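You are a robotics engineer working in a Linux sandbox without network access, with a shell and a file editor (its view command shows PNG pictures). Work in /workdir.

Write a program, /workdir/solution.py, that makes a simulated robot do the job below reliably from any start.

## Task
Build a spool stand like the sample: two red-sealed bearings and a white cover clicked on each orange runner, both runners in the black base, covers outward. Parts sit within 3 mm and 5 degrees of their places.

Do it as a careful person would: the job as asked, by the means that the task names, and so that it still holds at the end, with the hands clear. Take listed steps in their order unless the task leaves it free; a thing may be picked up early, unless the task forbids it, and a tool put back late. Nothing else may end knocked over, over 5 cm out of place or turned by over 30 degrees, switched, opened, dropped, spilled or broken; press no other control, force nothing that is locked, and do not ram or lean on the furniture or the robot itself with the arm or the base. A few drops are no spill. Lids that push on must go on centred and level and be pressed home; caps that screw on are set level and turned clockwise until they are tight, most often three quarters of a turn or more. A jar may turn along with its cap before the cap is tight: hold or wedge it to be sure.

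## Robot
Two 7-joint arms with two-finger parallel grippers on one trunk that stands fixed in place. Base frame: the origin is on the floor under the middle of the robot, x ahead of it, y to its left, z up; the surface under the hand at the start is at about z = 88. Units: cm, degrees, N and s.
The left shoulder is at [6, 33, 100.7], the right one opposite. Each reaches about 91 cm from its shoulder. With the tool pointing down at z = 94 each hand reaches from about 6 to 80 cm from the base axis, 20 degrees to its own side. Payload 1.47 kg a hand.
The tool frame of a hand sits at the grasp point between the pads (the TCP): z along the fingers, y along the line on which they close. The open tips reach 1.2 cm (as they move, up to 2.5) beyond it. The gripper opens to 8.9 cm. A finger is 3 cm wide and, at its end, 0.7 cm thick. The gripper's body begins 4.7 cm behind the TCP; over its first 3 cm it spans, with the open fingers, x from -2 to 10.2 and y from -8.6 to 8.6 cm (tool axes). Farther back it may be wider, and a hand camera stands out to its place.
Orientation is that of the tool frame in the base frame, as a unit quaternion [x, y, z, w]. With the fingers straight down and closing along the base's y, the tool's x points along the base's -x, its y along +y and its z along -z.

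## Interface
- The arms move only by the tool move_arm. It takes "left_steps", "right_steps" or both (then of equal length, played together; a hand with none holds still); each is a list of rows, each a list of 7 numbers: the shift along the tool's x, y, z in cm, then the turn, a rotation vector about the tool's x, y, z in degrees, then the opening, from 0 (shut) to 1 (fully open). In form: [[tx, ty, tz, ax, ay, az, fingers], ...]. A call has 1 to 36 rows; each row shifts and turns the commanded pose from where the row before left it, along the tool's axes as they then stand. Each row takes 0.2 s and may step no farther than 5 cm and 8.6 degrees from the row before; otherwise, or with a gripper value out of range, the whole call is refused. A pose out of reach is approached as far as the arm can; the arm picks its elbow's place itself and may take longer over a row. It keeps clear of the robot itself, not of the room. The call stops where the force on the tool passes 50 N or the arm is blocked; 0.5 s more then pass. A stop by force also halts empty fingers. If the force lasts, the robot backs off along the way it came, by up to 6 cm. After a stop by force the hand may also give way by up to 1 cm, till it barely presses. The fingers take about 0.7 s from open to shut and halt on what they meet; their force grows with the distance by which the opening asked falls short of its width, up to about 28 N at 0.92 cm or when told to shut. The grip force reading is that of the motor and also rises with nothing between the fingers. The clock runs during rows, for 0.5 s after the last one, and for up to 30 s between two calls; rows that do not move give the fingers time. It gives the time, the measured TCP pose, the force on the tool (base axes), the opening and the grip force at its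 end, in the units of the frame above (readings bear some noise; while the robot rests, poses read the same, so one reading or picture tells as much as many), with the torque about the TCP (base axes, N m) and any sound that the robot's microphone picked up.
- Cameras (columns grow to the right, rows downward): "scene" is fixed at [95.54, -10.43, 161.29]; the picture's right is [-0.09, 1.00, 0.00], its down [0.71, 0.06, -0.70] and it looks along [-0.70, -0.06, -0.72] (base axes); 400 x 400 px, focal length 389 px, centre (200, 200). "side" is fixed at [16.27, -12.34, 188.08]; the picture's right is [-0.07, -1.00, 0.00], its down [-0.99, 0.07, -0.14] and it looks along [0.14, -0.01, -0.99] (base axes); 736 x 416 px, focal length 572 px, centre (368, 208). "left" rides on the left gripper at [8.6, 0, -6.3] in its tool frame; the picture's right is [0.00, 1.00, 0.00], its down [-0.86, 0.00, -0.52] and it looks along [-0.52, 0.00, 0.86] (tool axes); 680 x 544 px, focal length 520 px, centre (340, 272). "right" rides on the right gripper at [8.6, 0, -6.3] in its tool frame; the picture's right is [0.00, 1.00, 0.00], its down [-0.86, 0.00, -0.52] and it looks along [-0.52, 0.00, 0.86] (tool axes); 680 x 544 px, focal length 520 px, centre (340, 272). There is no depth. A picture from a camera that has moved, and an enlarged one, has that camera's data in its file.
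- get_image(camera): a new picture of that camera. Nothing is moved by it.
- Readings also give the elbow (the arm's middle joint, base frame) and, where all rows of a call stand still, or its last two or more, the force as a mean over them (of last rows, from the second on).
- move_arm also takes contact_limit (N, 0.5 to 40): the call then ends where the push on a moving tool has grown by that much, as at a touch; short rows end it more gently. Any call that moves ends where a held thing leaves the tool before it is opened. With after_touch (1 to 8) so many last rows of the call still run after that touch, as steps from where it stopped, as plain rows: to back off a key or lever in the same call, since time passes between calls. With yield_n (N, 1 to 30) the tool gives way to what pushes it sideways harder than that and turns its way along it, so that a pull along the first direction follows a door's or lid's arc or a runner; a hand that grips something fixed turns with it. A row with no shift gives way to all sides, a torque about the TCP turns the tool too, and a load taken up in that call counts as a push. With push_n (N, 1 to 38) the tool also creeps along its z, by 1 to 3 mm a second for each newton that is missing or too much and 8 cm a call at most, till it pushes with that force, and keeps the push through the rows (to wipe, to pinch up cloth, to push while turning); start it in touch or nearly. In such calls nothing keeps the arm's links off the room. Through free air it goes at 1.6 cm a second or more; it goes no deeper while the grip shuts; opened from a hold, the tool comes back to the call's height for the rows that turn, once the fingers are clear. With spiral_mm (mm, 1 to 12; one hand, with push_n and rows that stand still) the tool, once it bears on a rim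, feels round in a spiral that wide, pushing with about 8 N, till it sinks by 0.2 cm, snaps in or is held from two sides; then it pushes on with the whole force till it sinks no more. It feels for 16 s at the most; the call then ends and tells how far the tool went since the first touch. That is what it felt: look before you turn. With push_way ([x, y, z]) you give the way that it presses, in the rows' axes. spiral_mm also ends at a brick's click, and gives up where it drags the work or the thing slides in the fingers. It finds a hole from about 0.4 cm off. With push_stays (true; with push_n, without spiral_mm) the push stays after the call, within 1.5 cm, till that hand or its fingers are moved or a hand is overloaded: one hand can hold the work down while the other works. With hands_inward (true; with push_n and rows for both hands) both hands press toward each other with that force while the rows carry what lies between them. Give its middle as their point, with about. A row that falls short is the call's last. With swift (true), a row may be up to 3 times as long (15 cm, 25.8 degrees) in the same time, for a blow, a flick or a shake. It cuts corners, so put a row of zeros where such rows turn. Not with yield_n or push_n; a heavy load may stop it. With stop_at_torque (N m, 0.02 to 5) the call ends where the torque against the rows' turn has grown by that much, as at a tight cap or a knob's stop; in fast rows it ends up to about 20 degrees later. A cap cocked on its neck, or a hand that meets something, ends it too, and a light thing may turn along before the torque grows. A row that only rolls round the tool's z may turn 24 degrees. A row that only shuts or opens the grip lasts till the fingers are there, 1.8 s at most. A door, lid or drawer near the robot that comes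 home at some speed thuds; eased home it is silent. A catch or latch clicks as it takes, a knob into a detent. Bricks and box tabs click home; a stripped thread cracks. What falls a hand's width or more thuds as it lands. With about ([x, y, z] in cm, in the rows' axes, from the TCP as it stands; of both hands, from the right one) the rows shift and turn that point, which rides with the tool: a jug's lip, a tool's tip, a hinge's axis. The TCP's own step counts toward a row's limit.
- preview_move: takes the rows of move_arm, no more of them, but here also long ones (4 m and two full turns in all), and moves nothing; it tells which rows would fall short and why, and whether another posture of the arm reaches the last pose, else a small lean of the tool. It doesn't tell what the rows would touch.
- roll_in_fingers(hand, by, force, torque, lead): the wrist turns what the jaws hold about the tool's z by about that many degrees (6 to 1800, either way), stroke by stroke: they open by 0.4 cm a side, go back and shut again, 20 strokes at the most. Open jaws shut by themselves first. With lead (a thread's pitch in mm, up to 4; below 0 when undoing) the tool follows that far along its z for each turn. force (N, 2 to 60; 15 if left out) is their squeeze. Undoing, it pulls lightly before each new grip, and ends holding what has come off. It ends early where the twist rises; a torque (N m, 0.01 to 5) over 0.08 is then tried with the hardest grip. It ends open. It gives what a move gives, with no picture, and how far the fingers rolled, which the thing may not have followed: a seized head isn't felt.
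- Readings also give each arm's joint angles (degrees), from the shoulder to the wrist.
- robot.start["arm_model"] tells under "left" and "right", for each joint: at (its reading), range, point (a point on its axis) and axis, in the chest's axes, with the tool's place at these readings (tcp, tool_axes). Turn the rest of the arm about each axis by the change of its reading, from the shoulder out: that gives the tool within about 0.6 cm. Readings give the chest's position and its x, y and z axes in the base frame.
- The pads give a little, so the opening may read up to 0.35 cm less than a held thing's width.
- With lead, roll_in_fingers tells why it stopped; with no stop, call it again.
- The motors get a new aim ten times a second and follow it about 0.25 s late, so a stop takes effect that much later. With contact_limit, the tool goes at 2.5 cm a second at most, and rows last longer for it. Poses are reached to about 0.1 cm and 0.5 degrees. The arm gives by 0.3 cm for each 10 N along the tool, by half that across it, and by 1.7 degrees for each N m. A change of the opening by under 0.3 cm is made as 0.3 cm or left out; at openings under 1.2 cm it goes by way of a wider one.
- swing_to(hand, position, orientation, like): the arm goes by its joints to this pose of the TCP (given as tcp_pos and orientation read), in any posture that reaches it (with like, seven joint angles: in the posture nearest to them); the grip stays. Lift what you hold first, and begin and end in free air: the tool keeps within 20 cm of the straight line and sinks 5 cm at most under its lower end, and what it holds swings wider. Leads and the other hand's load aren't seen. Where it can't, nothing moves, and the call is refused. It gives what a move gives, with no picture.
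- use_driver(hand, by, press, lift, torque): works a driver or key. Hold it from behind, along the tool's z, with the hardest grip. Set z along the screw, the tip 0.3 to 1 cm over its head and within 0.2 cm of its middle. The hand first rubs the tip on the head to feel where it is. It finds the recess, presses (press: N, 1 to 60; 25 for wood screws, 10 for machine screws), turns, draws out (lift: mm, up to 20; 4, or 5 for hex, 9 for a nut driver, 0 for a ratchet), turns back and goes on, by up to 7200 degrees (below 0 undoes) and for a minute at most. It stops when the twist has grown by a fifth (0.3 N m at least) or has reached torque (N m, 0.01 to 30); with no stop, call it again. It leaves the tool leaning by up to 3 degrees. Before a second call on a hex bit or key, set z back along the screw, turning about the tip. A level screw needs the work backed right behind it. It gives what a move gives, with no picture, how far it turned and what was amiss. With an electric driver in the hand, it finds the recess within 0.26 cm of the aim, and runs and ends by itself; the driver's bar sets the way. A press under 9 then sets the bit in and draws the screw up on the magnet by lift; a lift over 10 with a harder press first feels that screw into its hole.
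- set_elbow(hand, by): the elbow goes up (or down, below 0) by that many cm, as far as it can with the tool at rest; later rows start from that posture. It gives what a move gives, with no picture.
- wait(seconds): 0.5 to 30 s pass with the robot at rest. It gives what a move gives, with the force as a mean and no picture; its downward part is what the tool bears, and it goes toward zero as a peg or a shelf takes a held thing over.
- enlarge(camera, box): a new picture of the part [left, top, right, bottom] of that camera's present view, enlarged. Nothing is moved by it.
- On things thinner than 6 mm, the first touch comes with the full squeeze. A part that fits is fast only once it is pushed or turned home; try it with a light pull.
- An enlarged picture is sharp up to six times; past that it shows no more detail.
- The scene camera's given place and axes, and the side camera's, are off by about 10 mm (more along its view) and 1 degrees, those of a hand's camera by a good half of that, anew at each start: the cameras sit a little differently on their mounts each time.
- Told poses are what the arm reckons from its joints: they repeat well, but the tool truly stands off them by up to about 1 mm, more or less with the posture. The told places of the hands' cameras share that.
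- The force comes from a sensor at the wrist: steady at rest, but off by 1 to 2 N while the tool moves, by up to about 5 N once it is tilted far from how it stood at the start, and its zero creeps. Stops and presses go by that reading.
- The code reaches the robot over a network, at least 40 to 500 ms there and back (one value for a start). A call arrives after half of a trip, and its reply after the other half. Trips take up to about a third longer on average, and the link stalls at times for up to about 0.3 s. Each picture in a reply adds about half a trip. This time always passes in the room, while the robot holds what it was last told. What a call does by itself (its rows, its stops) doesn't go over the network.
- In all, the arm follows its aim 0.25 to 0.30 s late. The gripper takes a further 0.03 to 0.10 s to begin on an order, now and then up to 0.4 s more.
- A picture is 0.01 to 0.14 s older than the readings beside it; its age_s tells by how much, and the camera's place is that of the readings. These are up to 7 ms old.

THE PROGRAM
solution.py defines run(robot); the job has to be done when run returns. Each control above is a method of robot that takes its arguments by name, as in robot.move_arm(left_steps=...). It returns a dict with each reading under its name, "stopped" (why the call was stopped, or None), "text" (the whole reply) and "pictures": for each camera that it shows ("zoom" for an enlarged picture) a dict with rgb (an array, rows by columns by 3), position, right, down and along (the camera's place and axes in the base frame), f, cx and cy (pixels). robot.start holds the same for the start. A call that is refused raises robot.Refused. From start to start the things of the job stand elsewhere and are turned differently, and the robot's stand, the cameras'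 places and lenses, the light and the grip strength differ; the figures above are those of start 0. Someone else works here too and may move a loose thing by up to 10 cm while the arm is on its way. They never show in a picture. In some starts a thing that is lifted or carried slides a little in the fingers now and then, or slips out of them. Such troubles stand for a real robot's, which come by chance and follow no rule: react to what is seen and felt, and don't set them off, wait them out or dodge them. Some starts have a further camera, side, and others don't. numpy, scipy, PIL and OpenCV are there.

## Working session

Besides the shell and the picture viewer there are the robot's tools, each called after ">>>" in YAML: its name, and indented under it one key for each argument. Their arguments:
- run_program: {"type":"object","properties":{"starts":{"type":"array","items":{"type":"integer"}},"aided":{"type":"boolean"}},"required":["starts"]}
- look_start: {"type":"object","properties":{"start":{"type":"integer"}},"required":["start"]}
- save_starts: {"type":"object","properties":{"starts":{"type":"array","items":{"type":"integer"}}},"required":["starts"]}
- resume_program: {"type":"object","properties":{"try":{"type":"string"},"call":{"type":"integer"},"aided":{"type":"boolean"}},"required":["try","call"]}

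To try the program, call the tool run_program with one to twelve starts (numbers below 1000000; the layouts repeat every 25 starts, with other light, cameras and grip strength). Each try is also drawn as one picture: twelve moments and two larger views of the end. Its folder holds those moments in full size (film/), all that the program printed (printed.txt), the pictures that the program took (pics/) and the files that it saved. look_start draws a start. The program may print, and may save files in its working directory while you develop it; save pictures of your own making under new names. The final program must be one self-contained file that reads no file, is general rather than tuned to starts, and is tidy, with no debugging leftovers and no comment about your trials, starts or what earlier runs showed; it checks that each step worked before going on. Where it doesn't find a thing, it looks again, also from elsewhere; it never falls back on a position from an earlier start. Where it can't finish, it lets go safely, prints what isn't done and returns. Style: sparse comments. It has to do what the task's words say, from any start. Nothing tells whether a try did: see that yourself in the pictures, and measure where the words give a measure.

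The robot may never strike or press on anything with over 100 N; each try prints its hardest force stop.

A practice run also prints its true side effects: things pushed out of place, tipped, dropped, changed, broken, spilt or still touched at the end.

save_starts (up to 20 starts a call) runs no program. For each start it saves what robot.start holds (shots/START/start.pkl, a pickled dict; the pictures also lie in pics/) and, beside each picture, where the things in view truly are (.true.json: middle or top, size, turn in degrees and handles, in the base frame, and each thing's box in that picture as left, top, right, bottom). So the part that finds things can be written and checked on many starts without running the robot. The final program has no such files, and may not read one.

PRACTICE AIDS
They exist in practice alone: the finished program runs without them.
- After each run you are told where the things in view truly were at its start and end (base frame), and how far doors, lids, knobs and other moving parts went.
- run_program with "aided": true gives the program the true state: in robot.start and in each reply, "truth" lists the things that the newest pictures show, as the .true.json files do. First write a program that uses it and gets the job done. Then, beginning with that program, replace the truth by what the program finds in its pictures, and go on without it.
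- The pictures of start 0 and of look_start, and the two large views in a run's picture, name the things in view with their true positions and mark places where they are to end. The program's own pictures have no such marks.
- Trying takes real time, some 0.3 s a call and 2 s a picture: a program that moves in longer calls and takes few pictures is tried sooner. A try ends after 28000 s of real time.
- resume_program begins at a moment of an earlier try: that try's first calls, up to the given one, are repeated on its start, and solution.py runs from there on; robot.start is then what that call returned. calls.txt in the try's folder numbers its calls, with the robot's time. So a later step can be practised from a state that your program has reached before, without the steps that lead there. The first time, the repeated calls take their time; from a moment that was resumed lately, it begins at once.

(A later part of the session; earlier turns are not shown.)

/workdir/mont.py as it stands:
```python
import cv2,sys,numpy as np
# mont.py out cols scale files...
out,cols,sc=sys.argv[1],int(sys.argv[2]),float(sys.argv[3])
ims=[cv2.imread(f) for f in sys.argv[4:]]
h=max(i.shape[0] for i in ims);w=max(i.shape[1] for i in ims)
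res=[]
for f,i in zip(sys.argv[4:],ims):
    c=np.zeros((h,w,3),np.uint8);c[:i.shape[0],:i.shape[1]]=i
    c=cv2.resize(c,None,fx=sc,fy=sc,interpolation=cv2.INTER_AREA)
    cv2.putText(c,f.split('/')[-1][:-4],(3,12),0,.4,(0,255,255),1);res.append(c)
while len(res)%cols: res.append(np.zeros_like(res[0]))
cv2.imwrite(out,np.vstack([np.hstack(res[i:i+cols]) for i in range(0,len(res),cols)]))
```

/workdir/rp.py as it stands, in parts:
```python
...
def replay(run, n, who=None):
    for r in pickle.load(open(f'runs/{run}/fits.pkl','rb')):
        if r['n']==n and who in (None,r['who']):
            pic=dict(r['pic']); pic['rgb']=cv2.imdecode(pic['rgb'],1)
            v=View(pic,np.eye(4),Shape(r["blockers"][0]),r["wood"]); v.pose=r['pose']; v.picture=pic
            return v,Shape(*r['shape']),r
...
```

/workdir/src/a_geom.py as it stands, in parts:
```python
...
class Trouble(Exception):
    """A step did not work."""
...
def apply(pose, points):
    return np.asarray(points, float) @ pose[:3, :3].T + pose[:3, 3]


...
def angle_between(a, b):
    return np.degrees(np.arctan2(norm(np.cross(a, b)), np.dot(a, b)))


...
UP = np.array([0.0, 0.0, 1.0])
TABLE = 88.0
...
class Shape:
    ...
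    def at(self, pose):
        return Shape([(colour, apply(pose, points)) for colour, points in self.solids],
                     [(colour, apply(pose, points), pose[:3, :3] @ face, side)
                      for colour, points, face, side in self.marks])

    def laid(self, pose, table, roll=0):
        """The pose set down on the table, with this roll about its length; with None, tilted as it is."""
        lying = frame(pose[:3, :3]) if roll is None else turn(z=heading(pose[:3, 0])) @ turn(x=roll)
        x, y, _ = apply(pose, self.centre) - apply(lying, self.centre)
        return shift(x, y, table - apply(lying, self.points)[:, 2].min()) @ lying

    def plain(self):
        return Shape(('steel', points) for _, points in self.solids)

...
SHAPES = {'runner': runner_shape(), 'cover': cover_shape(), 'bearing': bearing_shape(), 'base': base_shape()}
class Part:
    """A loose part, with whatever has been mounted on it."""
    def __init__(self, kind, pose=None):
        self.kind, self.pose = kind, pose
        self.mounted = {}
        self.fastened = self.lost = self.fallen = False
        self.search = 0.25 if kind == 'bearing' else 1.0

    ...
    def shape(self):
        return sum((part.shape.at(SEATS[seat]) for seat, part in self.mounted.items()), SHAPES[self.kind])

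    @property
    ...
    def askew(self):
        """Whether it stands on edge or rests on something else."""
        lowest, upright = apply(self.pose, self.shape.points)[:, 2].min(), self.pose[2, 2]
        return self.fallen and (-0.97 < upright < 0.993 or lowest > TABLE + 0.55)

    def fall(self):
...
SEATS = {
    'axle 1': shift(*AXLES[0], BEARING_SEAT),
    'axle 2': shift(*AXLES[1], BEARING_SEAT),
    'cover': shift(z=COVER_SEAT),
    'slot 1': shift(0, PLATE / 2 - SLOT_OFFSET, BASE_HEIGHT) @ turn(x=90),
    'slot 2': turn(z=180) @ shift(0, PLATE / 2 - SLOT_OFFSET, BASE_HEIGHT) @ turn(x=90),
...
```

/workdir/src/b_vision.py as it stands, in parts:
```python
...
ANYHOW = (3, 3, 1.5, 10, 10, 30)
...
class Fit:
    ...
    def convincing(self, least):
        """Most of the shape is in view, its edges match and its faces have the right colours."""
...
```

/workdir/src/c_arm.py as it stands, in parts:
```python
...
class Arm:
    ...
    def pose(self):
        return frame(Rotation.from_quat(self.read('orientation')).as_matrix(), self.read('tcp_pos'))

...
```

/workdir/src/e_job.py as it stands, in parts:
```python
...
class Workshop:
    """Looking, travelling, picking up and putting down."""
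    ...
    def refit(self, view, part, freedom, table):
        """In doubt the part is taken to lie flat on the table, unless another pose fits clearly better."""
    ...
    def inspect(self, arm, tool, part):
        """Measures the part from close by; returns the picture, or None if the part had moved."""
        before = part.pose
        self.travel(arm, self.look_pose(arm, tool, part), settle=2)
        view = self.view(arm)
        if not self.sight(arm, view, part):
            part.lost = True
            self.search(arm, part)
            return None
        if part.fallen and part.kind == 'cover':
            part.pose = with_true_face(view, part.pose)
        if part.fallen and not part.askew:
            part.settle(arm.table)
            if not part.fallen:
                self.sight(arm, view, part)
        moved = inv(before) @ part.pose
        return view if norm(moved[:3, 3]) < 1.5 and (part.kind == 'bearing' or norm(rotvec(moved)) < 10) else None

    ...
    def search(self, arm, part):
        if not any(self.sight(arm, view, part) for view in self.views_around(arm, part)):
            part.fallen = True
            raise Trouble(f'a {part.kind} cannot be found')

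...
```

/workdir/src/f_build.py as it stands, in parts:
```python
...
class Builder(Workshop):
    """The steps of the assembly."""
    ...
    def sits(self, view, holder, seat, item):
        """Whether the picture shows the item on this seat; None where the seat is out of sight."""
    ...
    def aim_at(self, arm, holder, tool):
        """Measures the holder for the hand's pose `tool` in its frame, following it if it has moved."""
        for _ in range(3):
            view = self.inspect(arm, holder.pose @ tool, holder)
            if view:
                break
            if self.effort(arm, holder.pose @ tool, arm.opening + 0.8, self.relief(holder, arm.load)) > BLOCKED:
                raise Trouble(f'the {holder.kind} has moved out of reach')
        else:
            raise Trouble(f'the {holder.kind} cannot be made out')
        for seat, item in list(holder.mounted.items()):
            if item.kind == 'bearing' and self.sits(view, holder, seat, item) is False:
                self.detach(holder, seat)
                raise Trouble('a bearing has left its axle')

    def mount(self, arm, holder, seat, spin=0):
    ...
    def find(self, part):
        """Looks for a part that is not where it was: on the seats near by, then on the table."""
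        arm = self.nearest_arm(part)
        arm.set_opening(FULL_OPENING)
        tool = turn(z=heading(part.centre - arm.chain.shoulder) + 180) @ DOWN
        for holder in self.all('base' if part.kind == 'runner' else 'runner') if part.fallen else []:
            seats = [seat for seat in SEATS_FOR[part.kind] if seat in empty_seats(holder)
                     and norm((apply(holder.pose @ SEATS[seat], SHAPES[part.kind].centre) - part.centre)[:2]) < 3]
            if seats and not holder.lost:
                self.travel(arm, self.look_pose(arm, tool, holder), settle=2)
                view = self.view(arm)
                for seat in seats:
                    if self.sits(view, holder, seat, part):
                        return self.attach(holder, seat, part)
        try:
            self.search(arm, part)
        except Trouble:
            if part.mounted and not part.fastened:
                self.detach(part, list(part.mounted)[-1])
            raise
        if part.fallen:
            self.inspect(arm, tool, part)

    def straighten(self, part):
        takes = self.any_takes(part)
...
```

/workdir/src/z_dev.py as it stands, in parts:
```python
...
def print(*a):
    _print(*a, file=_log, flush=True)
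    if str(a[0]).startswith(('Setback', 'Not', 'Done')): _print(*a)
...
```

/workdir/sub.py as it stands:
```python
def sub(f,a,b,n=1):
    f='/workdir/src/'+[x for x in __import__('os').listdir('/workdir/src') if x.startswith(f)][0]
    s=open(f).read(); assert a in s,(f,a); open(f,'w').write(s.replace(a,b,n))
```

```bash
cd /workdir && cat src/c_arm.py src/d_table.py
```

```text
# ---------------------------------------------------------------- the arms

FULL_OPENING = 8.9
ELBOW_HOUSING = 12.0
MOST_OVERHANG = 2.0
CROSSING = 25.5  # how far a hand may go to the side where the other one is parked


class Chain:
    """Kinematics of one arm, for postures with the elbow up."""

    def __init__(self, start, side):
        model = start['arm_model'][side]
        chest = frame(np.transpose(start['chest axes']), start['chest position'])
        self.at, self.range = np.array(model['at']), np.array(model['range'])
        self.points, self.axes = apply(chest, model['point']), np.array(model['axis']) @ chest[:3, :3].T
        self.tool = chest @ frame(np.transpose(model['tool_axes']), model['tcp'])
        self.shoulder = self.points[0]
        self.roll_sense = np.sign(self.axes[6] @ self.tool[:3, 2])
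        self.span = norm(self.points[3] - self.shoulder) + norm(self.points[4] - self.points[3])
        wrist = apply(inv(self.tool), self.points[5])
        self.wrist_back, self.wrist_side = -wrist[2], norm(wrist[:2])

    def forward(self, joints):
        pose, points, axes = np.eye(4), [], []
        for angle, point, axis in zip(joints - self.at, self.points, self.axes):
            points.append(apply(pose, point))
            axes.append(pose[:3, :3] @ axis)
            rotation = cv2.Rodrigues(np.radians(angle) * axis)[0]
            pose = pose @ frame(rotation, point - rotation @ point)
        return pose @ self.tool, np.array(points), np.array(axes)

    def step(self, joints, goal, lean=None):
        """The least change of the joints toward the goal; with lean, the elbow goes that far to the left."""
        pose, points, axes = self.forward(joints)
        miss = np.r_[goal[:3, 3] - pose[:3, 3], 30 * np.radians(rotvec(goal @ inv(pose)))]
        slopes = np.vstack([np.cross(axes, pose[:3, 3] - points).T, 30 * axes.T])
        if lean is not None:
            left = self.leftward(points)
            miss = np.r_[miss, lean - (points[3] - self.shoulder) @ left]
            slopes = np.vstack([slopes, np.cross(axes, points[3] - points) @ left * (np.arange(7) < 3)])
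        change = np.degrees(slopes.T @ np.linalg.solve(slopes @ slopes.T + 0.5 * np.eye(len(miss)), miss))
        return joints + change * min(1, 20 / max(abs(change).max(), 1e-9)), norm(miss)

    def leftward(self, points):
        left = np.cross(UP, points[4] - self.shoulder)
        return left / norm(left)

    def solve(self, goal, lean=0):
        bearing = heading(goal[:3, 3] - self.wrist_back * goal[:3, 2] - self.shoulder)
        joints = np.array([bearing * self.axes[0, 2], 15, 0, 70, 0, 55, 0.0])
        joints[6] = self.roll_sense * lean_and_roll(inv(self.forward(joints)[0]) @ goal)[1]
        for leaning in np.linspace(0, lean, abs(lean) // 2 + 1):
            for _ in range(40):
                joints, miss = self.step(joints, goal, leaning)
                if miss < 0.3:
                    break
            else:
                return None
        joints[6] = wrap(joints[6])
        return joints

    def follow(self, joints, way):
        """The postures in which the arm would pass these poses."""
        for goal in way:
            for _ in range(2):
                joints, _ = self.step(joints, goal)
            yield joints

    def overhang(self, joints):
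        """How far the elbow's housing or the wrist sticks out beyond the robot's own width."""
        _, points, axes = self.forward(joints)
        outermost = np.vstack([points[3] - ELBOW_HOUSING * axes[3], points[4:]])
        return abs(outermost[:, 1]).max() - abs(self.shoulder[1]) - ELBOW_HOUSING - 1

    def lean(self, joints):
        points = self.forward(joints)[1]
        return (points[3] - self.shoulder) @ self.leftward(points)

    def awkwardness(self, joints):
        """Above 0 where the arm sticks out sideways, nears a joint's limit or nears the shoulder's dead point."""
        liveness = np.hypot(np.sin(np.radians(joints[1])), np.cos(np.radians(joints[2])))
        return max(self.overhang(joints) - 0.3, (abs(self.lean(joints)) - 20) / 4, (abs(joints[2]) - 130) / 20,
                   (10 - self.margin(joints)) / 5, (0.4 - liveness) * 5, 0)

    def prospect(self, joints, way):
        """The cost of following the way from this posture, and how many of its poses are passed at ease."""
        awkwardness = [self.awkwardness(posture) for posture in self.follow(joints, way)]
        easy = next((count for count, value in enumerate(awkwardness) if value > 0), len(way))
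        return max(awkwardness) + 5 * (1 - easy / len(way)), easy

    def margin(self, joints):
        """The least angle between a joint and its limit."""
        return (np.ptp(self.range, 1) / 2 - abs(joints - self.range.mean(1))).min()

    def slack(self, goal):
        """How far the arm is from being stretched."""
        shoulder = apply(inv(goal), self.shoulder)
        return self.span - np.hypot(norm(shoulder[:2]) - self.wrist_side, shoulder[2] + self.wrist_back)

    def strain(self, goal):
        """0 for an easy pose, about 1 near a limit of the arm, infinite beyond it."""
        slack, outward = self.slack(goal), goal[:3, 3] - self.shoulder
        if slack < 1 or norm(outward[:2]) < 20:
            return np.inf
        roll = abs(wrap(heading(goal[:3, 0]) - heading(outward)))
        if goal[2, 2] > -0.995:
            joints = self.solve(goal)
            if joints is None or joints[5] < 18 or self.margin(joints) < 10 or self.overhang(joints) > 4:
                return np.inf
            roll = abs(joints[6])
        return ramp(slack, 3, 1) + ramp(roll, 110, 155) + roll / 900 if roll < 155 else np.inf


def lean_and_roll(step):
    """Splits a turn into the lean of the z axis (a rotation vector) and the roll about it."""
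    axis = np.cross(UP, step[:3, 2])
    lean = axis / max(norm(axis), 1e-9) * angle_between(UP, step[:3, 2])
    return lean, heading((turn(*-lean) @ step)[:3, 0])


def straight_way(start, goal, pace, extra_roll=0):
    lean, roll = lean_and_roll(inv(start) @ goal)
    roll, way = roll + extra_roll, goal[:3, 3] - start[:3, 3]
    count = int(max(norm(way) / pace, np.hypot(norm(lean), roll) / 8)) + 1
    return [shift(*(t * way)) @ start @ turn(*(t * lean)) @ turn(z=t * roll) for t in np.linspace(0, 1, count + 1)]


def squared(hold, part, opening):
    """The hold once the pads have turned a tilted part flat, or on edge."""
    on_edge = part.kind != 'bearing' and opening < THICKNESS + 0.4
    axis = hold[:3, 2] if on_edge else max(hold[:3, :2].T, key=lambda axis: abs(axis[1]))
    lean = np.cross(axis * np.sign(axis[1]), (0, 1, 0))
    rotation = cv2.Rodrigues(lean * np.arcsin(norm(lean)) / max(norm(lean), 1e-9))[0]
    centre = apply(hold, part.shape.centre)
    return frame(rotation, centre - rotation @ centre) @ hold


class Link:
    """The robot, and its latest readings."""

    def __init__(self, robot):
        self.robot, self.readings, self.snapped = robot, dict(robot.start), False

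    def __call__(self, control, **arguments):
        try:
            reply = getattr(self.robot, control)(**arguments)
        except self.robot.Refused as refusal:
            raise Trouble(f'{control} was refused: {refusal}') from None
        self.readings.update(reply)
        self.snapped |= 'snap' in str(reply.get('heard'))
        return reply


class Arm:
    def __init__(self, link, side):
        self.link, self.side = link, side
        self.sign = 1 if side == 'left' else -1
        self.chain = Chain(link.readings, side)
        self.aim, self.asked_opening = self.pose, FULL_OPENING
        self.correction, self.wood, self.table = np.eye(4), None, TABLE
        self.load = self.hold = None
        self.lens = link.readings['pictures'][side]
        self.mount = inv(self.pose) @ told_pose(self.lens)
        self.mishaps = []

    def read(self, name):
        return np.array(self.link.readings[f'{self.side}_{name}'], float)

    @property
    def pose(self):
        return frame(Rotation.from_quat(self.read('orientation')).as_matrix(), self.read('tcp_pos'))

    @property
    def opening(self):
        return float(self.read('grip_width'))

    @property
    def grips(self):
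        return self.opening > self.asked_opening + 0.45

    @property
    def joints(self):
        return self.read('joint angles')

    @property
    def fingers(self):
        return finger_shape(self.opening).at(self.pose)

    def reaches(self, pose, spare=1.0):
        across = -self.sign * apply(pose, hand_points(4.0)[0])[:, 1]
        return self.chain.slack(pose) > spare and across.max() < CROSSING

    def fail(self, pose, reason):
        self.mishaps.append(pose)
        raise Hindered(f'the {self.side} hand {reason}')

    def wariness(self, pose):
        """A cost on poses like those at which something went wrong before."""
        return 2.5 * sum(norm((pose - mishap)[:2, 3]) < 2 and norm(rotvec(inv(pose) @ mishap)) < 20
                         for mishap in self.mishaps)

    def play(self, steps, **options):
        rows = [[*map(float, step), self.asked_opening / FULL_OPENING] for step in steps]
        for first in range(0, len(rows), 36):
            reply = self.link('move_arm', **{f'{self.side}_steps': rows[first:first + 36]}, **options)
            if reply['stopped']:
                break
        return reply

    def way_to(self, goal, pace=3.5, start=None):
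        """Poses on a straight line, rolling the way that the last joint allows."""
        start = self.aim if start is None else start
        roll, joints = lean_and_roll(inv(start) @ goal)[1], self.chain.solve(goal)
        extra = 0
        if joints is not None and abs(roll) > 15:
            needed = self.chain.roll_sense * (joints[6] - self.joints[6])
            extra = 360 * round((needed - roll) / 360)
        return straight_way(start, goal, pace, extra)

    def keeps_in(self, goal):
        limit = max(MOST_OVERHANG, self.chain.overhang(self.joints) + 0.3)
        return all(self.chain.overhang(joints) < limit for joints in self.chain.follow(self.joints, self.way_to(goal)))

    def move(self, goal, pace=3.5, settle=0, touch=None):
        """Goes to the goal; with touch, only until the push has grown by that many newtons."""
        if not self.keeps_in(goal):
            if self.sign * self.chain.lean(self.joints) > 0:
                self.link('set_elbow', hand=self.side, by=20)
            if not self.keeps_in(goal):
                self.fail(goal, 'has no room for its arm')
        way = self.way_to(goal, pace)
        steps = [np.r_[step[:3, 3], rotvec(step)] for step in (inv(a) @ b for a, b in zip(way, way[1:]))]
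        reply = self.play(steps + [np.zeros(6)] * settle, **({'contact_limit': touch} if touch else {}))
        miss = inv(goal) @ self.pose
        if not reply['stopped'] and norm(self.read('wrist_force')) > 4:
            self.aim = goal
        elif reply['stopped'] or norm(miss[:3, 3]) > 0.25 or norm(rotvec(miss)) > 1.5:
            self.aim = self.pose
        else:
            self.aim = goal @ twist(0.6 * np.r_[miss[:3, 3], rotvec(miss)])
        self.check_load()
        if not touch and (reply['stopped'] or norm(miss[:3, 3]) > 2.5):
            self.fail(goal, 'fell short')
        return reply

    def prepare_for(self, way):
        """Changes to a posture from which the way is easier to follow, if there is one."""
        now, _ = self.chain.prospect(self.joints, way)
        postures = [self.chain.solve(way[0], lean) for lean in (6, 0, 11, 16, -6)] if now else []
        costed = [(self.chain.prospect(joints, way)[0], joints) for joints in postures
                  if joints is not None and abs(joints[6] - self.joints[6]) < 150
                  and self.chain.overhang(joints) < MOST_OVERHANG]
        cost, joints = min(costed, key=lambda option: option[0], default=(np.inf, None))
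        if cost < now - 0.25:
            self.swing(way[0], joints)

    def swing(self, pose, joints):
        try:
            reply = self.link('swing_to', hand=self.side, position=pose[:3, 3].tolist(), like=joints.tolist(),
                              orientation=Rotation.from_matrix(pose[:3, :3]).as_quat().tolist())
        except Trouble:
            return
        self.aim = self.pose
        self.check_load()
        if reply['stopped']:
            self.fail(pose, 'was stopped')

    def approach(self, goal, pace=0.5, settle=0):
        """Goes to a goal near other things, slowly enough to stop at a touch."""
        stopped = self.move(goal, pace, settle, touch=7)['stopped']
        if norm((self.pose - goal)[:3, 3]) > (0.3 if stopped else 0.6):
            self.fail(goal, 'met something on its way' if stopped else 'fell short')

    def move_exactly(self, goal):
        for _ in range(3):
            self.move(goal, pace=1.5, settle=2)
            miss = inv(goal) @ self.pose
            if norm(miss[:2, 3]) < 0.06 and abs(miss[2, 3]) < 0.12 and norm(rotvec(miss)) < 0.5:
                return

    def press(self, pace):
        """Pushes along the fingers, harder and harder, until something snaps."""
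        start = self.aim
        for force in (18, 28, 40):
            self.move(start @ shift(z=3.0), pace, touch=force)
            if self.link.snapped:
                return

    def back_off(self, distance):
        self.move(self.aim @ shift(z=-distance), pace=1.5)

    def set_opening(self, opening):
        opening = float(np.clip(opening, 0, FULL_OPENING))
        if abs(opening - self.asked_opening) > 0.05:
            self.asked_opening = opening
            self.play([np.zeros(6)])

    def take(self, part, hold, width):
        if part.askew:
            self.asked_opening = 0.0
            self.play([np.zeros(6)] * 8, yield_n=6)
            self.aim, hold = self.pose, inv(self.pose) @ part.pose
        else:
            self.set_opening(width - 1.2)
        if not self.grips or self.opening > width + 0.35:
            self.set_opening(width + 1.0)
            self.fail(self.aim, f'missed a {part.kind}')
        self.load, self.hold = part, squared(hold, part, self.opening) if part.fallen else hold

    def check_load(self):
        part = self.load
        if part is None:
            return
        part.pose = self.pose @ self.hold
        if not self.grips:
            self.load = None
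            part.fall()
            raise Trouble(f'a {part.kind} slipped out of the {self.side} hand')

    def release(self, gap=1.0):
        self.load = None
        self.set_opening(self.opening + gap)


# ---------------------------------------------------------------- room on the table

@functools.lru_cache(maxsize=64)
def hand_points(opening):
    """Points on the underside of the hand (tool frame), and the room that each should have around it."""
    inner, tip = opening / 2, tip_reach(opening)
    fingers = [(x, side * (inner + out), z) for side in (-1, 1) for x in np.linspace(-1.5, 1.5, 5)
               for out, z in ((0.1, tip), (0.7, tip), (1.3, tip - 1.9), (1.6, tip - 4.5))]
    body = [(x, y, z) for x in (-2.5, 2.5) for y in np.linspace(-inner - 4.4, inner + 4.4, 7) for z in (-4.5, -8)]
    camera = [(x, y, z) for x in (5, 8, 10.8) for y in (-3, 0, 3) for z in (-4.6, -8)]
    wrist = [(x, y, z) for x, y in circle((0, 0), 6.5, 10) for z in (-11, -16, -22)]
    points = np.array(fingers + body + camera + wrist)
    return points, np.arange(len(points)) >= len(fingers)


def footprint(points, spacing):
    """Points along the outline that these points have from above."""
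    hull = cv2.convexHull(np.float32(points[:, :2]))[:, 0]
    return along_curve(hull, hull, spacing)[0]


class Floorplan:
    """Heights over the table top. Space counts as free only where wood has been seen through it."""

    CORNER, CELL, CELLS, TALL = np.array([5.0, -70.0]), 0.25, (420, 520), 12

    def __init__(self):
        self.coarse = np.full((self.CELLS[0] // 4, self.CELLS[1] // 4), self.TALL, np.float32)
        self.edge = None

    def height(self, point):
        cell = np.floor(point[:2] - self.CORNER).astype(int)
        return self.coarse[tuple(np.clip(cell, 0, np.array(self.coarse.shape) - 1))]

    def carve(self, view, shapes, table):
        def disc(radius):
            return cv2.getStructuringElement(cv2.MORPH_ELLIPSE, (2 * radius + 1,) * 2)

        free = np.uint8((view.likeness['wood'] > 0.5) & view.lit)
        free = cv2.morphologyEx(free, cv2.MORPH_OPEN, disc(4))
        for shape in shapes:
            free |= cv2.dilate(np.uint8(view.mask(shape)), disc(5))
        free = cv2.erode(cv2.dilate(free, disc(6)), disc(9))
        spots = self.CORNER + np.indices(self.coarse.shape).reshape(2, -1).T + 0.5
        for height in range(self.TALL):
            pixels = view.project(level(spots, table + height))
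            seen = (view.inside(pixels, 3) & (view.sample(free, pixels) > 0)).reshape(self.coarse.shape)
            self.coarse[seen] = np.minimum(self.coarse[seen], height)
        wood = ndimage.binary_opening(self.coarse == 0, np.ones((3, 9)))
        if wood.any():
            self.edge = self.CORNER[0] + np.percentile(wood.argmax(0)[wood.any(0)], 25)


class Relief:
    """The floor plan with these shapes standing on it."""

    def __init__(self, plan, shapes):
        self.plan = plan
        self.heights = np.kron(plan.coarse, np.ones((4, 4), np.float32))
        x, y = np.indices(plan.CELLS) * plan.CELL + plan.CORNER[:, None, None]
        self.heights[(self.heights == plan.TALL) & ((x > plan.edge + 40) | (abs(y) > 46))] = 40
        front = int((plan.edge + 2 - plan.CORNER[0]) / plan.CELL)
        self.heights[:front] = 0
        for _, points in sorted((solid for shape in shapes for solid in shape.solids), key=lambda s: s[1][:, 2].max()):
            outline = np.int32(np.column_stack(self.cells(points))[:, ::-1])
            cv2.fillConvexPoly(self.heights, cv2.convexHull(outline.copy()), float(points[:, 2].max() - TABLE))
        self.widened = [cv2.dilate(self.heights, cv2.getStructuringElement(cv2.MORPH_ELLIPSE, (size, size)))
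                        for size in (1, 3, 7, 11, 27)]
        bare = self.heights == 0
        bare[:front] = False
        self.distances = ndimage.distance_transform_edt(bare) * plan.CELL

    def cells(self, points):
        cells = np.floor((np.asarray(points)[..., :2] - self.plan.CORNER) / self.plan.CELL).astype(int)
        return tuple(np.moveaxis(np.clip(cells, 0, np.array(self.plan.CELLS) - 1), -1, 0))

    def room(self, points):
        """Distance from each point to the nearest thing or to the table's edge."""
        return self.distances[self.cells(points)]

    def buried(self, points, widening, above=0.0):
        heights = self.widened[widening][self.cells(points)]
        return (points[:, 2] - TABLE < heights + above) & ((heights > 0) | (points[:, 2] < TABLE - 0.3))

    def crowding(self, tool, opening):
        """0 where the hand has ample room, above 10 where it may touch something."""
        points, bulky = hand_points(opening)
        points = apply(tool, points)
        fingers, body = points[~bulky], points[bulky]
        hits = np.count_nonzero(self.buried(points, 0)) + np.count_nonzero(body[:, 2] < TABLE + 1)
        return ((10 + hits if hits else 0) + 2 * self.buried(fingers, 1).any() + 0.5 * self.buried(fingers, 2).any()
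                + 2 * self.buried(body, 3, 0.5).any() + 0.7 * self.buried(body, 4, 0.5).any())

    def passable(self, way, opening, carried):
        points = np.vstack([hand_points(opening)[0], carried])
        return not self.buried(np.vstack([apply(tool, points) for tool in way]), 2, 0.8).any()

    def free_poses(self, part, gap, yaws):
        """Poses at which the part, resting as it does now, keeps this gap to everything else."""
        centre = shift(*-part.centre[:2]) @ part.pose
        outline = footprint(apply(centre, part.shape.points), 1.2)
        outline = level(np.vstack([outline, outline / 2]), 0)
        spots = np.argwhere(self.distances[::8, ::8] > gap) * 8 * self.plan.CELL + self.plan.CORNER
        for yaw in yaws:
            fits = self.room(spots[:, None] + apply(turn(z=yaw), outline)[:, :2]).min(1) > gap
            turned = turn(z=yaw) @ centre
            yield from (shift(*spot) @ turned for spot in spots[fits])


# ---------------------------------------------------------------- grips

FINGER_GAP = 0.04


class Grip:
    """A way to take a resting part: `tool` is the hand's pose in the part's frame."""

    def __init__(self, part, spot, yaw, width, lean=0, cost=0.0):
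        self.width, self.lean, self.cost = width, lean, cost + abs(lean) / 12
        self.opening = min(width + 1.1, FULL_OPENING)
        # Leaning fingers meet the part near their lower corner.
        along = 1.3 * np.clip(lean / 20, -1, 1)
        rise = (1.5 - abs(along)) * np.sin(np.radians(abs(lean))) - 0.08 * bool(lean)
        self.tool = (inv(part.pose) @ shift(*spot) @ shift(z=rise) @ turn(z=yaw) @ DOWN @ turn(y=lean)
                     @ shift(along, 0, -tip_reach(width)))


def grips_across(part, places, leans):
    """Grips across a long part, at these distances from its middle."""
    yaw, floor = heading(part.pose[:3, 0]), apply(part.pose, part.shape.points)[:, 2].min()
    floor = max(floor, TABLE) if part.askew else floor
    flat = shift(*part.pose[:2, 3], floor) @ turn(z=yaw)
    solids = [points for _, points in part.shape.at(inv(flat) @ part.pose).solids]
    depth = 5.2 if part.kind == 'base' else 2.6
    for x in places:
        between = np.vstack([s for s in solids if s[:, 0].min() < x + 1.4 and s[:, 0].max() > x - 1.4])
        low, high = between.min(0), between.max(0)
        spot = apply(flat, (x, (low[1] + high[1]) / 2, max(FINGER_GAP, high[2] - depth)))
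        for flip, lean in itertools.product((0, 180), leans):
            yield Grip(part, spot, yaw + flip, high[1] - low[1], lean, abs(x) / 4)


def grips_for(part, leans=(0,)):
    if part.kind == 'bearing':
        spot = part.centre + (0, 0, FINGER_GAP - BEARING_HEIGHT / 2)
        return [Grip(part, spot, yaw, 2 * BEARING_RADIUS, lean) for yaw in range(0, 360, 15) for lean in leans]
    grips = list(grips_across(part, (0, -1, 1) if part.kind == 'runner' else (0, -1.2, 1.2, -2.6, 2.6), leans))
    if part.kind == 'runner' and not part.mounted and part.pose[2, 2] > 0.99:
        block = apply(part.pose, (0, 1.0, PLATE + 0.12))
        grips += [Grip(part, block, heading(part.pose[:3, 1]) + flip, 5.16, lean, 1.0)
                  for flip in (0, 180) for lean in leans]
    return grips


def end_grips(part):
    return list(grips_across(part, (-4.2, 4.2), (0,)))


def edge_grip(x, flip, thickness=THICKNESS):
    """The hand's pose on a runner or cover, from its upper edge and across its thickness."""
    return shift(x, 3.6 if thickness > PLATE else 4.85, thickness / 2) @ turn(x=90) @ turn(z=flip)


def cheapest(options, enough=np.inf, most=500):
    """The option of least cost. Each is (first estimate, function giving what comes on top, choice)."""
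    best, least = None, enough
    for estimate, rest, choice in sorted(options, key=lambda option: option[0])[:most]:
        if estimate >= least:
            break
        cost = estimate + rest()
        if cost < least:
            best, least = choice, cost
    return best, least
```

```bash
cd /workdir && cat lg.sh st.sh; ls runs | tail -14; grep -n "Setback\|FORCED" runs/020_start1017/log.txt; W=170 ./lg.sh 020_start1017 "FORCED runner" 4 70 | cut -c1-170
```

```text
#!/bin/bash
# lg.sh run pattern before after [occurrence]
f=$(ls -d /workdir/runs/$1*/ | tail -1)log.txt
n=$(grep -n -- "$2" $f | sed -n "${5:-1}p" | cut -d: -f1)
sed -n "$((n>$3?n-$3:1)),$((n+$4))p" $f | sed 's/move_ //; s/  */ /g; s/; the commanded.*//; s/ F\[[-0-1., ]*\]//' | cut -c1-${W:-160}
#!/bin/bash
# st.sh run from to : steps only
grep -n "Setback\|FORCED\|^> " /workdir/runs/$1/log.txt | cut -c1-${W:-95} | sed -n "$2,$3p"
019_start3009
019_start3012
020_start1016
020_start1017
020_start1018
020_start1019
020_start1021
020_start1024
020_start3001
020_start3003
020_start3005
020_start3009
020_start3011
020_start3013
62:Setback: a bearing slipped out of the right hand.
116:FORCED bearing bearing(31.50,7.21,90.99 y-20.1 t0.3)
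119:Setback: a bearing slipped out of the left hand.
143:FORCED runner runner(33.55,11.74,91.65 y-149.1 t0.2)
146:Setback: a runner slipped out of the right hand.
165:Setback: a runner has moved.
172:Setback: a runner has moved.
179:Setback: a runner has moved.
186:Setback: a runner has moved.
193:Setback: a runner has moved.
200:Setback: a runner has moved.
207:Setback: a runner has moved.
214:Setback: a runner has moved.
 #123 234.1 r (34.18,10.76,90.32 y30.9 t179.7) F[0.1, -0.3, 0.4] w4.85 j7=38 e-26,127 
 #124 235.5 r (34.22,10.69,92.79 y30.9 t179.8) F[0.3, 0.1, -0.5] w4.85 j7=36 e-26,128 
> put_down R (36.37,9.10,87.92 y-150.2 t0.0)
 #125 236.4 r (34.19,10.65,93.98 y30.9 t179.8) F[0.1, -0.1, -0.2] w4.85 j7=36 e-27,128 
FORCED runner runner(33.55,11.74,91.65 y-149.1 t0.2)
 #126 237.6 r (34.20,10.66,93.99 y30.9 t179.8) F[-0.3, 0.4, 0.4] w6.33 j7=36 e-27,128 
 #127 238.7 r (34.20,10.66,93.98 y30.9 t179.8) F[0.1, 0.1, 0.6] w3.63 j7=36 e-27,128 
Setback: a runner slipped out of the right hand.
 #128 239.6 r (34.17,10.74,94.97 y31.0 t179.8) F[0.2, 0.1, 0.3] w3.63 j7=35 e-27,128 
> find runner(34.20,10.66,88.00 y-149.1 t0.0)
> search L runner(34.20,10.66,88.00 y-149.1 t0.0)
 #129 243.6 r (29.95,-34.93,114.15 y-0.2 t179.7) F[0.2, 0.3, 0.5] w3.63 j7=-5 e-31,126 
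 #130 246.3 l (30.76,9.51,114.10 y-0.3 t148.9) F[-1.2, -0.2, 1.0] w8.84 j7=47 e40,125 
 #132 250.0 l (33.19,11.60,100.56 y-39.0 t179.5) F[-0.5, 0.2, 0.3] w8.84 j7=-1 e38,129 
 fit#133 refit (33.51,11.92,88.53 y-148.0 t6.1) d[-0.08 0.3 -0.37][11.28 -1.07 -0.82] s0.53 n150
 fit#133 refit (33.19,12.04,87.99 y-150.6 t0.0) d[ 0.25 -0.37 0. ][ 0. 0. -2.55] s0.31 n82
 fit#133 refit (33.54,11.89,88.54 y-149.7 t0.0) d[ 0.04 -0.06 0.55][ 0. 0. -1.68] s0.45 n126
 fit#133 refit (33.19,12.04,87.99 y-150.6 t0.0) d[ 0.22 -0.31 0. ][ 0. 0. -0.87] s0.31 n82
> pick R runner(33.60,11.86,87.99 y-148.0 t0.0) grip(w4.83 lean0 x-0.0)
 #134 254.2 r (29.98,-34.93,114.10 y-0.1 t179.7) F[0.2, 0.4, 0.6] w6.03 j7=-5 e-31,126 
 #135 256.6 l (29.94,35.13,113.99 y0.1 t179.6) w8.84 j7=9 e40,125 
 #136 260.6 r (33.17,10.25,100.07 y32.2 t179.8) F[-0.1, 0.3, 0.4] w6.03 j7=32 e-27,129 
 fit#137 refit (33.24,11.81,88.53 y-147.0 t0.0) d[ 0.34 -0.15 0.54][0. 0. 1.03] s0.46 n173
 fit#137 refit (33.32,11.81,88.05 y-146.1 t0.0) d[-0.07 0.04 0. ][0. 0. 0.85] s0.28 n98
> search R runner(33.60,11.86,87.99 y-148.0 t0.0)
 #138 264.5 r (30.11,10.77,114.26 y0.0 t148.8) F[0.2, 0.3, 0.1] w6.03 j7=73 e-29,130 
Setback: a runner has moved.
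> pick R runner(33.24,11.70,88.25 y-146.9 t0.0) grip(w4.83 lean0 x-0.0)
 #140 267.9 r (32.88,9.96,100.35 y33.2 t179.6) F[0.0, 0.3, 0.1] w6.03 j7=30 e-28,129 
 fit#141 refit (33.23,11.82,88.50 y-147.0 t0.0) d[-0.05 -0.1 0.25][ 0. 0. -0.09] s0.47 n175
 fit#141 refit (33.31,11.82,88.05 y-146.1 t0.0) d[-0.07 0.04 0. ][0. 0. 0.87] s0.28 n97
> search R runner(33.24,11.70,88.25 y-146.9 t0.0)
 #142 271.8 r (29.87,10.65,114.14 y-0.1 t149.1) F[-0.1, -0.5, 0.2] w6.03 j7=74 e-29,130 
Setback: a runner has moved.
> pick R runner(33.26,11.71,88.25 y-146.9 t0.0) grip(w4.83 lean0 x-0.0)
 #144 275.2 r (32.96,10.04,100.29 y32.9 t179.9) F[-0.2, 0.6, 0.1] w6.03 j7=30 e-27,129 
 fit#145 refit (33.24,11.84,88.55 y-146.9 t0.0) d[-0.05 -0.11 0.29][ 0. 0. -0.02] s0.48 n183
 fit#145 refit (33.30,11.83,88.05 y-146.1 t0.0) d[-0.04 0.04 0. ][0. 0. 0.82] s0.27 n94
> search R runner(33.26,11.71,88.25 y-146.9 t0.0)
 #146 279.1 r (29.85,10.66,114.20 y0.2 t149.1) F[0.4, -0.8, 0.0] w6.03 j7=74 e-29,130 
Setback: a runner has moved.
> pick R runner(33.26,11.70,88.23 y-147.0 t0.0) grip(w4.83 lean0 x-0.0)
 #148 282.4 r (32.95,9.97,100.31 y33.0 t179.7) F[-0.2, 0.3, -0.1] w6.03 j7=30 e-27,129 
 fit#149 refit (33.23,11.81,88.48 y-146.9 t0.0) d[-0.03 -0.11 0.25][0. 0. 0.01] s0.47 n179
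 fit#149 refit (33.32,11.82,88.05 y-146.1 t0.0) d[-0.08 0.04 0. ][0. 0. 0.8] s0.28 n99
> search R runner(33.26,11.70,88.23 y-147.0 t0.0)
 #150 286.2 r (29.88,10.72,114.27 y0.3 t148.9) F[-0.5, -0.3, 0.1] w6.03 j7=74 e-29,130 
Setback: a runner has moved.
> pick R runner(33.24,11.72,88.24 y-146.9 t0.0) grip(w4.83 lean0 x-0.0)
 #152 289.6 r (32.98,9.93,100.30 y32.8 t179.9) F[-0.1, 0.4, -0.2] w6.03 j7=30 e-27,129 
 fit#153 refit (33.25,11.80,88.49 y-147.0 t0.0) d[-0.06 -0.06 0.25][ 0. 0. -0.06] s0.47 n179
 fit#153 refit (33.35,11.81,88.05 y-146.2 t0.0) d[-0.08 0.04 0. ][0. 0. 0.83] s0.29 n102
> search R runner(33.24,11.72,88.24 y-146.9 t0.0)
 #154 293.4 r (29.85,10.69,114.18 y0.0 t149.0) F[0.2, -0.2, -0.2] w6.03 j7=74 e-29,130 
Setback: a runner has moved.
> pick R runner(33.27,11.74,88.24 y-146.9 t0.0) grip(w4.83 lean0 x-0.0)
 #156 296.8 r (32.94,10.01,100.28 y33.1 t179.9) F[-0.1, 0.2, 0.3] w6.03 j7=30 e-27,129 
 fit#157 refit (33.24,11.84,88.59 y-147.0 t0.0) d[-0.03 -0.1 0.35][ 0. 0. -0.07] s0.46 n174
 fit#157 refit (33.29,11.82,88.05 y-146.1 t0.0) d[-0.04 0.04 0. ][0. 0. 0.89] s0.27 n95
> search R runner(33.27,11.74,88.24 y-146.9 t0.0)
 #158 300.6 r (29.86,10.72,114.14 y-0.0 t148.9) F[-0.1, 0.5, 0.2] w6.03 j7=74 e-30,130 
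Setback: a runner has moved.
> pick R runner(33.24,11.72,88.24 y-146.9 t0.0) grip(w4.83 lean0 x-0.0)
 #160 304.0 r (32.92,9.94,100.35 y33.2 t179.6) F[0.1, 0.0, 0.4] w6.03 j7=30 e-27,129 
 fit#161 refit (33.21,11.81,88.48 y-146.9 t0.0) d[-0.02 -0.1 0.25][ 0. 0. -0.] s0.47 n178
 fit#161 refit (33.34,11.84,88.05 y-146.1 t0.0) d[-0.13 0.05 0. ][0. 0. 0.85] s0.28 n96
> search R runner(33.24,11.72,88.24 y-146.9 t0.0)
 #162 307.8 r (29.84,10.63,114.23 y-0.1 t149.0) F[0.2, 0.0, 0.3] w6.03 j7=75 e-30,130 
Setback: a runner has moved.
> pick R runner(33.27,11.72,88.23 y-147.0 t0.0) grip(w4.83 lean0 x0.0)
 #164 311.1 r (32.98,9.95,100.35 y33.0 t179.8) F[-0.3, 0.0, 0.3] w6.03 j7=29 e-27,129 
 fit#165 refit (33.21,11.78,88.49 y-147.0 t0.0) d[ 0.02 -0.08 0.26][ 0. 0. -0.01] s0.47 n177
 fit#165 refit (33.30,11.78,88.05 y-146.1 t0.0) d[-0.08 0.04 0. ][0. 0. 0.82] s0.27 n94
> search R runner(33.27,11.72,88.23 y-147.0 t0.0)
 #166 314.9 r (29.86,10.69,114.14 y0.2 t149.0) F[-0.2, 0.1, 0.1] w6.03 j7=74 e-29,130 
```

```bash
cd /workdir && python mont.py v/m.png 2 1.0 runs/020_start1017/fit0133.jpg runs/020_start1017/fit0137.jpg && cat rp.py dv.py
```

```text
from dv import *
def replay(run, n, who=None):
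    for r in pickle.load(open(f'runs/{run}/fits.pkl','rb')):
        if r['n']==n and who in (None,r['who']):
            pic=dict(r['pic']); pic['rgb']=cv2.imdecode(pic['rgb'],1)
            v=View(pic,np.eye(4),Shape(r["blockers"][0]),r["wood"]); v.pose=r['pose']; v.picture=pic
            return v,Shape(*r['shape']),r
def show(v,fit,box,k=3):
    im=cv2.cvtColor(np.asarray(v.picture['rgb'],np.uint8),cv2.COLOR_RGB2BGR)
    im=cv2.resize(np.uint8(255*(im[box[1]:box[3],box[0]:box[2]]/255.)**0.7),None,fx=k,fy=k,interpolation=cv2.INTER_CUBIC)
    P=lambda u: tuple(int(x) for x in np.rint((u-box[:2]+0.5)*k-0.5))
    for u in v.project(apply(fit.pose,visible_edges(v,fit.shape,fit.pose)[0])): cv2.circle(im,P(u),1,(255,0,0),-1)
    if fit.count:
        for u in fit.targets: cv2.circle(im,P(u),1,(0,255,0),-1)
    return im
import pickle,glob,time,sys
exec(''.join(open(f).read() for f in sorted(glob.glob('src/[a-y]_*.py'))))
np.set_printoptions(suppress=True,precision=3,linewidth=200)
KIND={'runner':'runner','runner cover':'cover','stand base':'base','red-sealed bearing':'bearing'}
def tpose(t):
    k=KIND[t['name']];c=SHAPES[k].centre
    return k,shift(*t['centre'][:2],88)@turn(z=t['yaw'])@shift(-c[0],-c[1])
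def draw(rgb,view,items):
    im=cv2.cvtColor(np.asarray(rgb,np.uint8),cv2.COLOR_RGB2BGR)
    for shape,pose in items:
        p,n,c=visible_edges(view,shape,pose)
        for u in view.project(apply(pose,p)): cv2.circle(im,tuple(np.rint(u).astype(int)),1,(0,255,0),-1)
    return im
import json
from PIL import Image
def load(p):
    p=p[:-4] if p.endswith('.png') else p
    j=json.load(open(p+'.json')); j['rgb']=np.array(Image.open(p+'.png').convert('RGB')); return j
CAMT=frame(Rotation.from_matrix(np.column_stack([[0,1,0],[-.856,0,-.517],[-.517,0,.856]])).as_matrix(),(8.6,0,-6.3))
def mkview(p,corr=np.eye(4),opening=8.88,wood=None):
    pic=load(p); v=View(pic,corr,finger_shape(8).at(shift(z=500)),wood_tone([pic]) if wood is None else wood); v.blockers=finger_shape(opening).at(v.told@inv(CAMT)); v.picture=pic; return v
```

View /workdir/v/m.png

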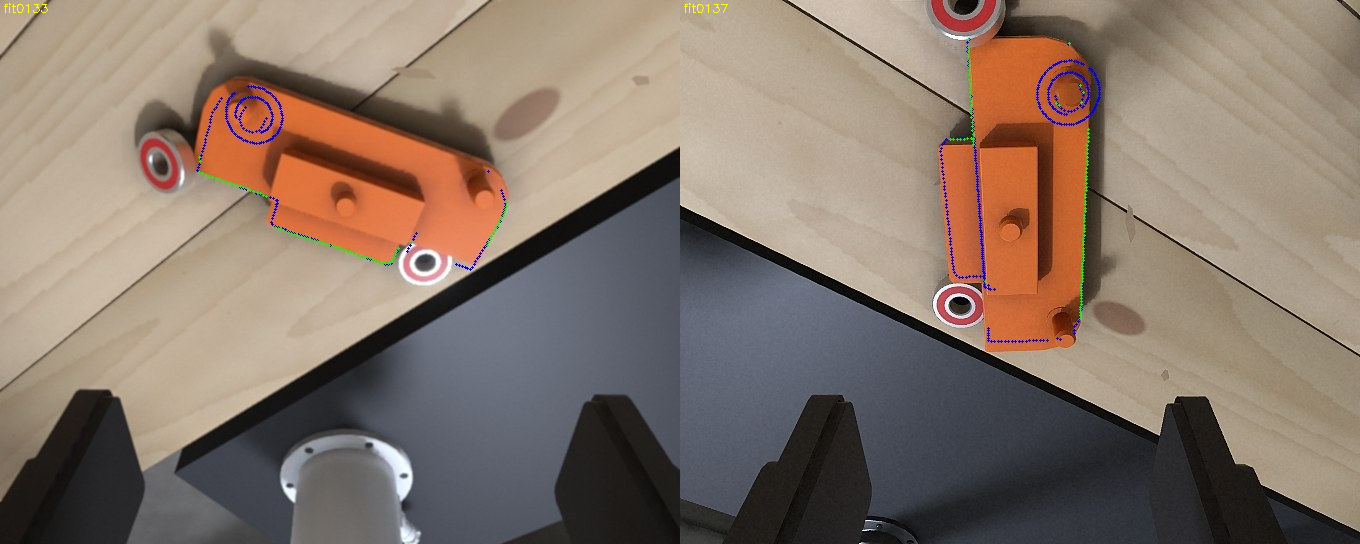

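```bash
cd /workdir && cp -r src src_bak020 && cat > /tmp/ed.py <<'EOF'
from sub import sub
sub('a', """        self.fastened = self.lost = self.fallen = False
""", """        self.fastened = self.lost = self.fallen = self.elusive = False
""")
sub('a', """        return sum((part.shape.at(SEATS[seat]) for seat, part in self.mounted.items()), SHAPES[self.kind])
""", """        \"\"\"After a fall, loose bearings may be gone, so their seals are not looked for.\"\"\"
        unsure = self.fallen and not self.fastened
        return sum(((part.shape.plain() if unsure and part.kind == 'bearing' else part.shape).at(SEATS[seat])
                    for seat, part in self.mounted.items()), SHAPES[self.kind])
""")
sub('a', """        lowest, upright = apply(self.pose, self.shape.points)[:, 2].min(), self.pose[2, 2]
        return self.fallen and (-0.97 < upright < 0.993 or lowest > TABLE + 0.55)
""", """        upright = self.pose[2, 2]
        flat = self.shape.laid(self.pose, TABLE, 0 if upright > 0 else 180)
        lift = (self.centre - apply(flat, SHAPES[self.kind].centre))[2]
        return self.fallen and (-0.97 < upright < 0.993 or lift > 0.28)
""")
sub('e', """            part.lost = True
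            self.search(arm, part)
            return None
""", """            part.fallen |= part.elusive
            part.lost = part.elusive = True
            self.search(arm, part)
            return None
        part.elusive = False
""")
sub('f', """            raise Trouble(f'the {holder.kind} cannot be made out')
        for seat, item in list(holder.mounted.items()):
""", """            raise Trouble(f'the {holder.kind} cannot be made out')
        self.check_bearings(view, holder)

    def check_bearings(self, view, holder):
        for seat, item in list(holder.mounted.items()):
""")
sub('f', """        if part.fallen:
            self.inspect(arm, tool, part)

""", """        view = part.fallen and self.inspect(arm, tool, part)
        if view and part.pose[2, 2] > 0 and not part.fastened:
            self.check_bearings(view, part)

""")
EOF
python /tmp/ed.py && cat > t16.py <<'EOF'
from rp import *
for n in (133,137):
    v,shape,r=replay('020_start1017',n)
    p=Part('runner',r['guesses'][0]); p.fallen=True; p.mounted={'axle 2':Part('bearing')}
    w=Workshop.__new__(Workshop)
    for k in range(3):
        f=w.refit(v,p,ANYHOW,87.95); p.pose=f.pose
        flat=p.shape.laid(p.pose,TABLE,0)
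        print(n,round(f.score,2),f.count,p.centre,round(angle_between(p.pose[:3,2],UP),1),p.askew,f.convincing(0.5))
    b=Builder.__new__(Builder)
    print([b.sits(v,p,s,Part('bearing')) for s in ('axle 1','axle 2')])
EOF
python t16.py
```

```text
133 0.87 143 [34.3   10.841 89.433] 7.3 True True
133 0.88 144 [34.297 10.849 89.438] 7.0 True True
133 0.88 144 [34.301 10.845 89.434] 7.3 True True
[False, False]
137 0.9 207 [34.127 10.849 89.576] 4.9 True True
137 0.9 207 [34.127 10.849 89.576] 4.9 True True
137 0.9 207 [34.127 10.849 89.576] 4.9 True True
[False, False]
```

```bash
cd /workdir && grep -n "Setback\|FORCED" runs/020_start1016/log.txt; grep -n "force on the tool\|passed\|50 N\|overload" runs/020_start1016/log.txt runs/020_start3005/log.txt | cut -c1-220; grep -n "Setback" runs/020_start1019/log.txt runs/020_start3005/log.txt
```

```text
59:FORCED bearing bearing(34.05,7.06,97.52 y-1.2 t0.2)
62:Setback: a bearing slipped out of the right hand.
147:FORCED cover cover(36.20,6.61,90.44 y52.0 t0.4)
150:Setback: a cover slipped out of the right hand.
187:Setback: a runner slipped out of the left hand.
260:Setback: the right hand missed a cover.
355:FORCED fastened runner(55.97,-4.81,93.01 y-176.9 t90.0)
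358:Setback: a runner slipped out of the right hand.
472:Setback: the right hand cannot get the runner onto its seat.
runs/020_start1016/log.txt:308:      #247 428.4 move_ r (46.27,6.98,93.16 y101.8 t179.3) F[-0.9, -0.1, 2.9] w0.0 j7=-49 e-25,126 28 stopped in row 11 (right hand): the force on the tool passed its limit at 50 N (the read
runs/020_start3005/log.txt:316:      #252 474.4 move_ r (56.68,4.74,93.05 y42.5 t179.9) F[-0.5, -0.1, 1.9] w0.0 j7=11 e-27,120 28 stopped in row 11 (right hand): the force on the tool passed its limit at 50 N (the readin
runs/020_start1019/log.txt:60:Setback: a bearing slipped out of the left hand.
runs/020_start1019/log.txt:139:Setback: a cover slipped out of the left hand.
runs/020_start1019/log.txt:163:Setback: the right hand met something on its way.
runs/020_start1019/log.txt:181:Setback: the left hand met something on its way.
runs/020_start1019/log.txt:218:Setback: a cover has moved.
runs/020_start1019/log.txt:316:Setback: a runner slipped out of the right hand.
runs/020_start1019/log.txt:478:Setback: a runner slipped out of the left hand.
```

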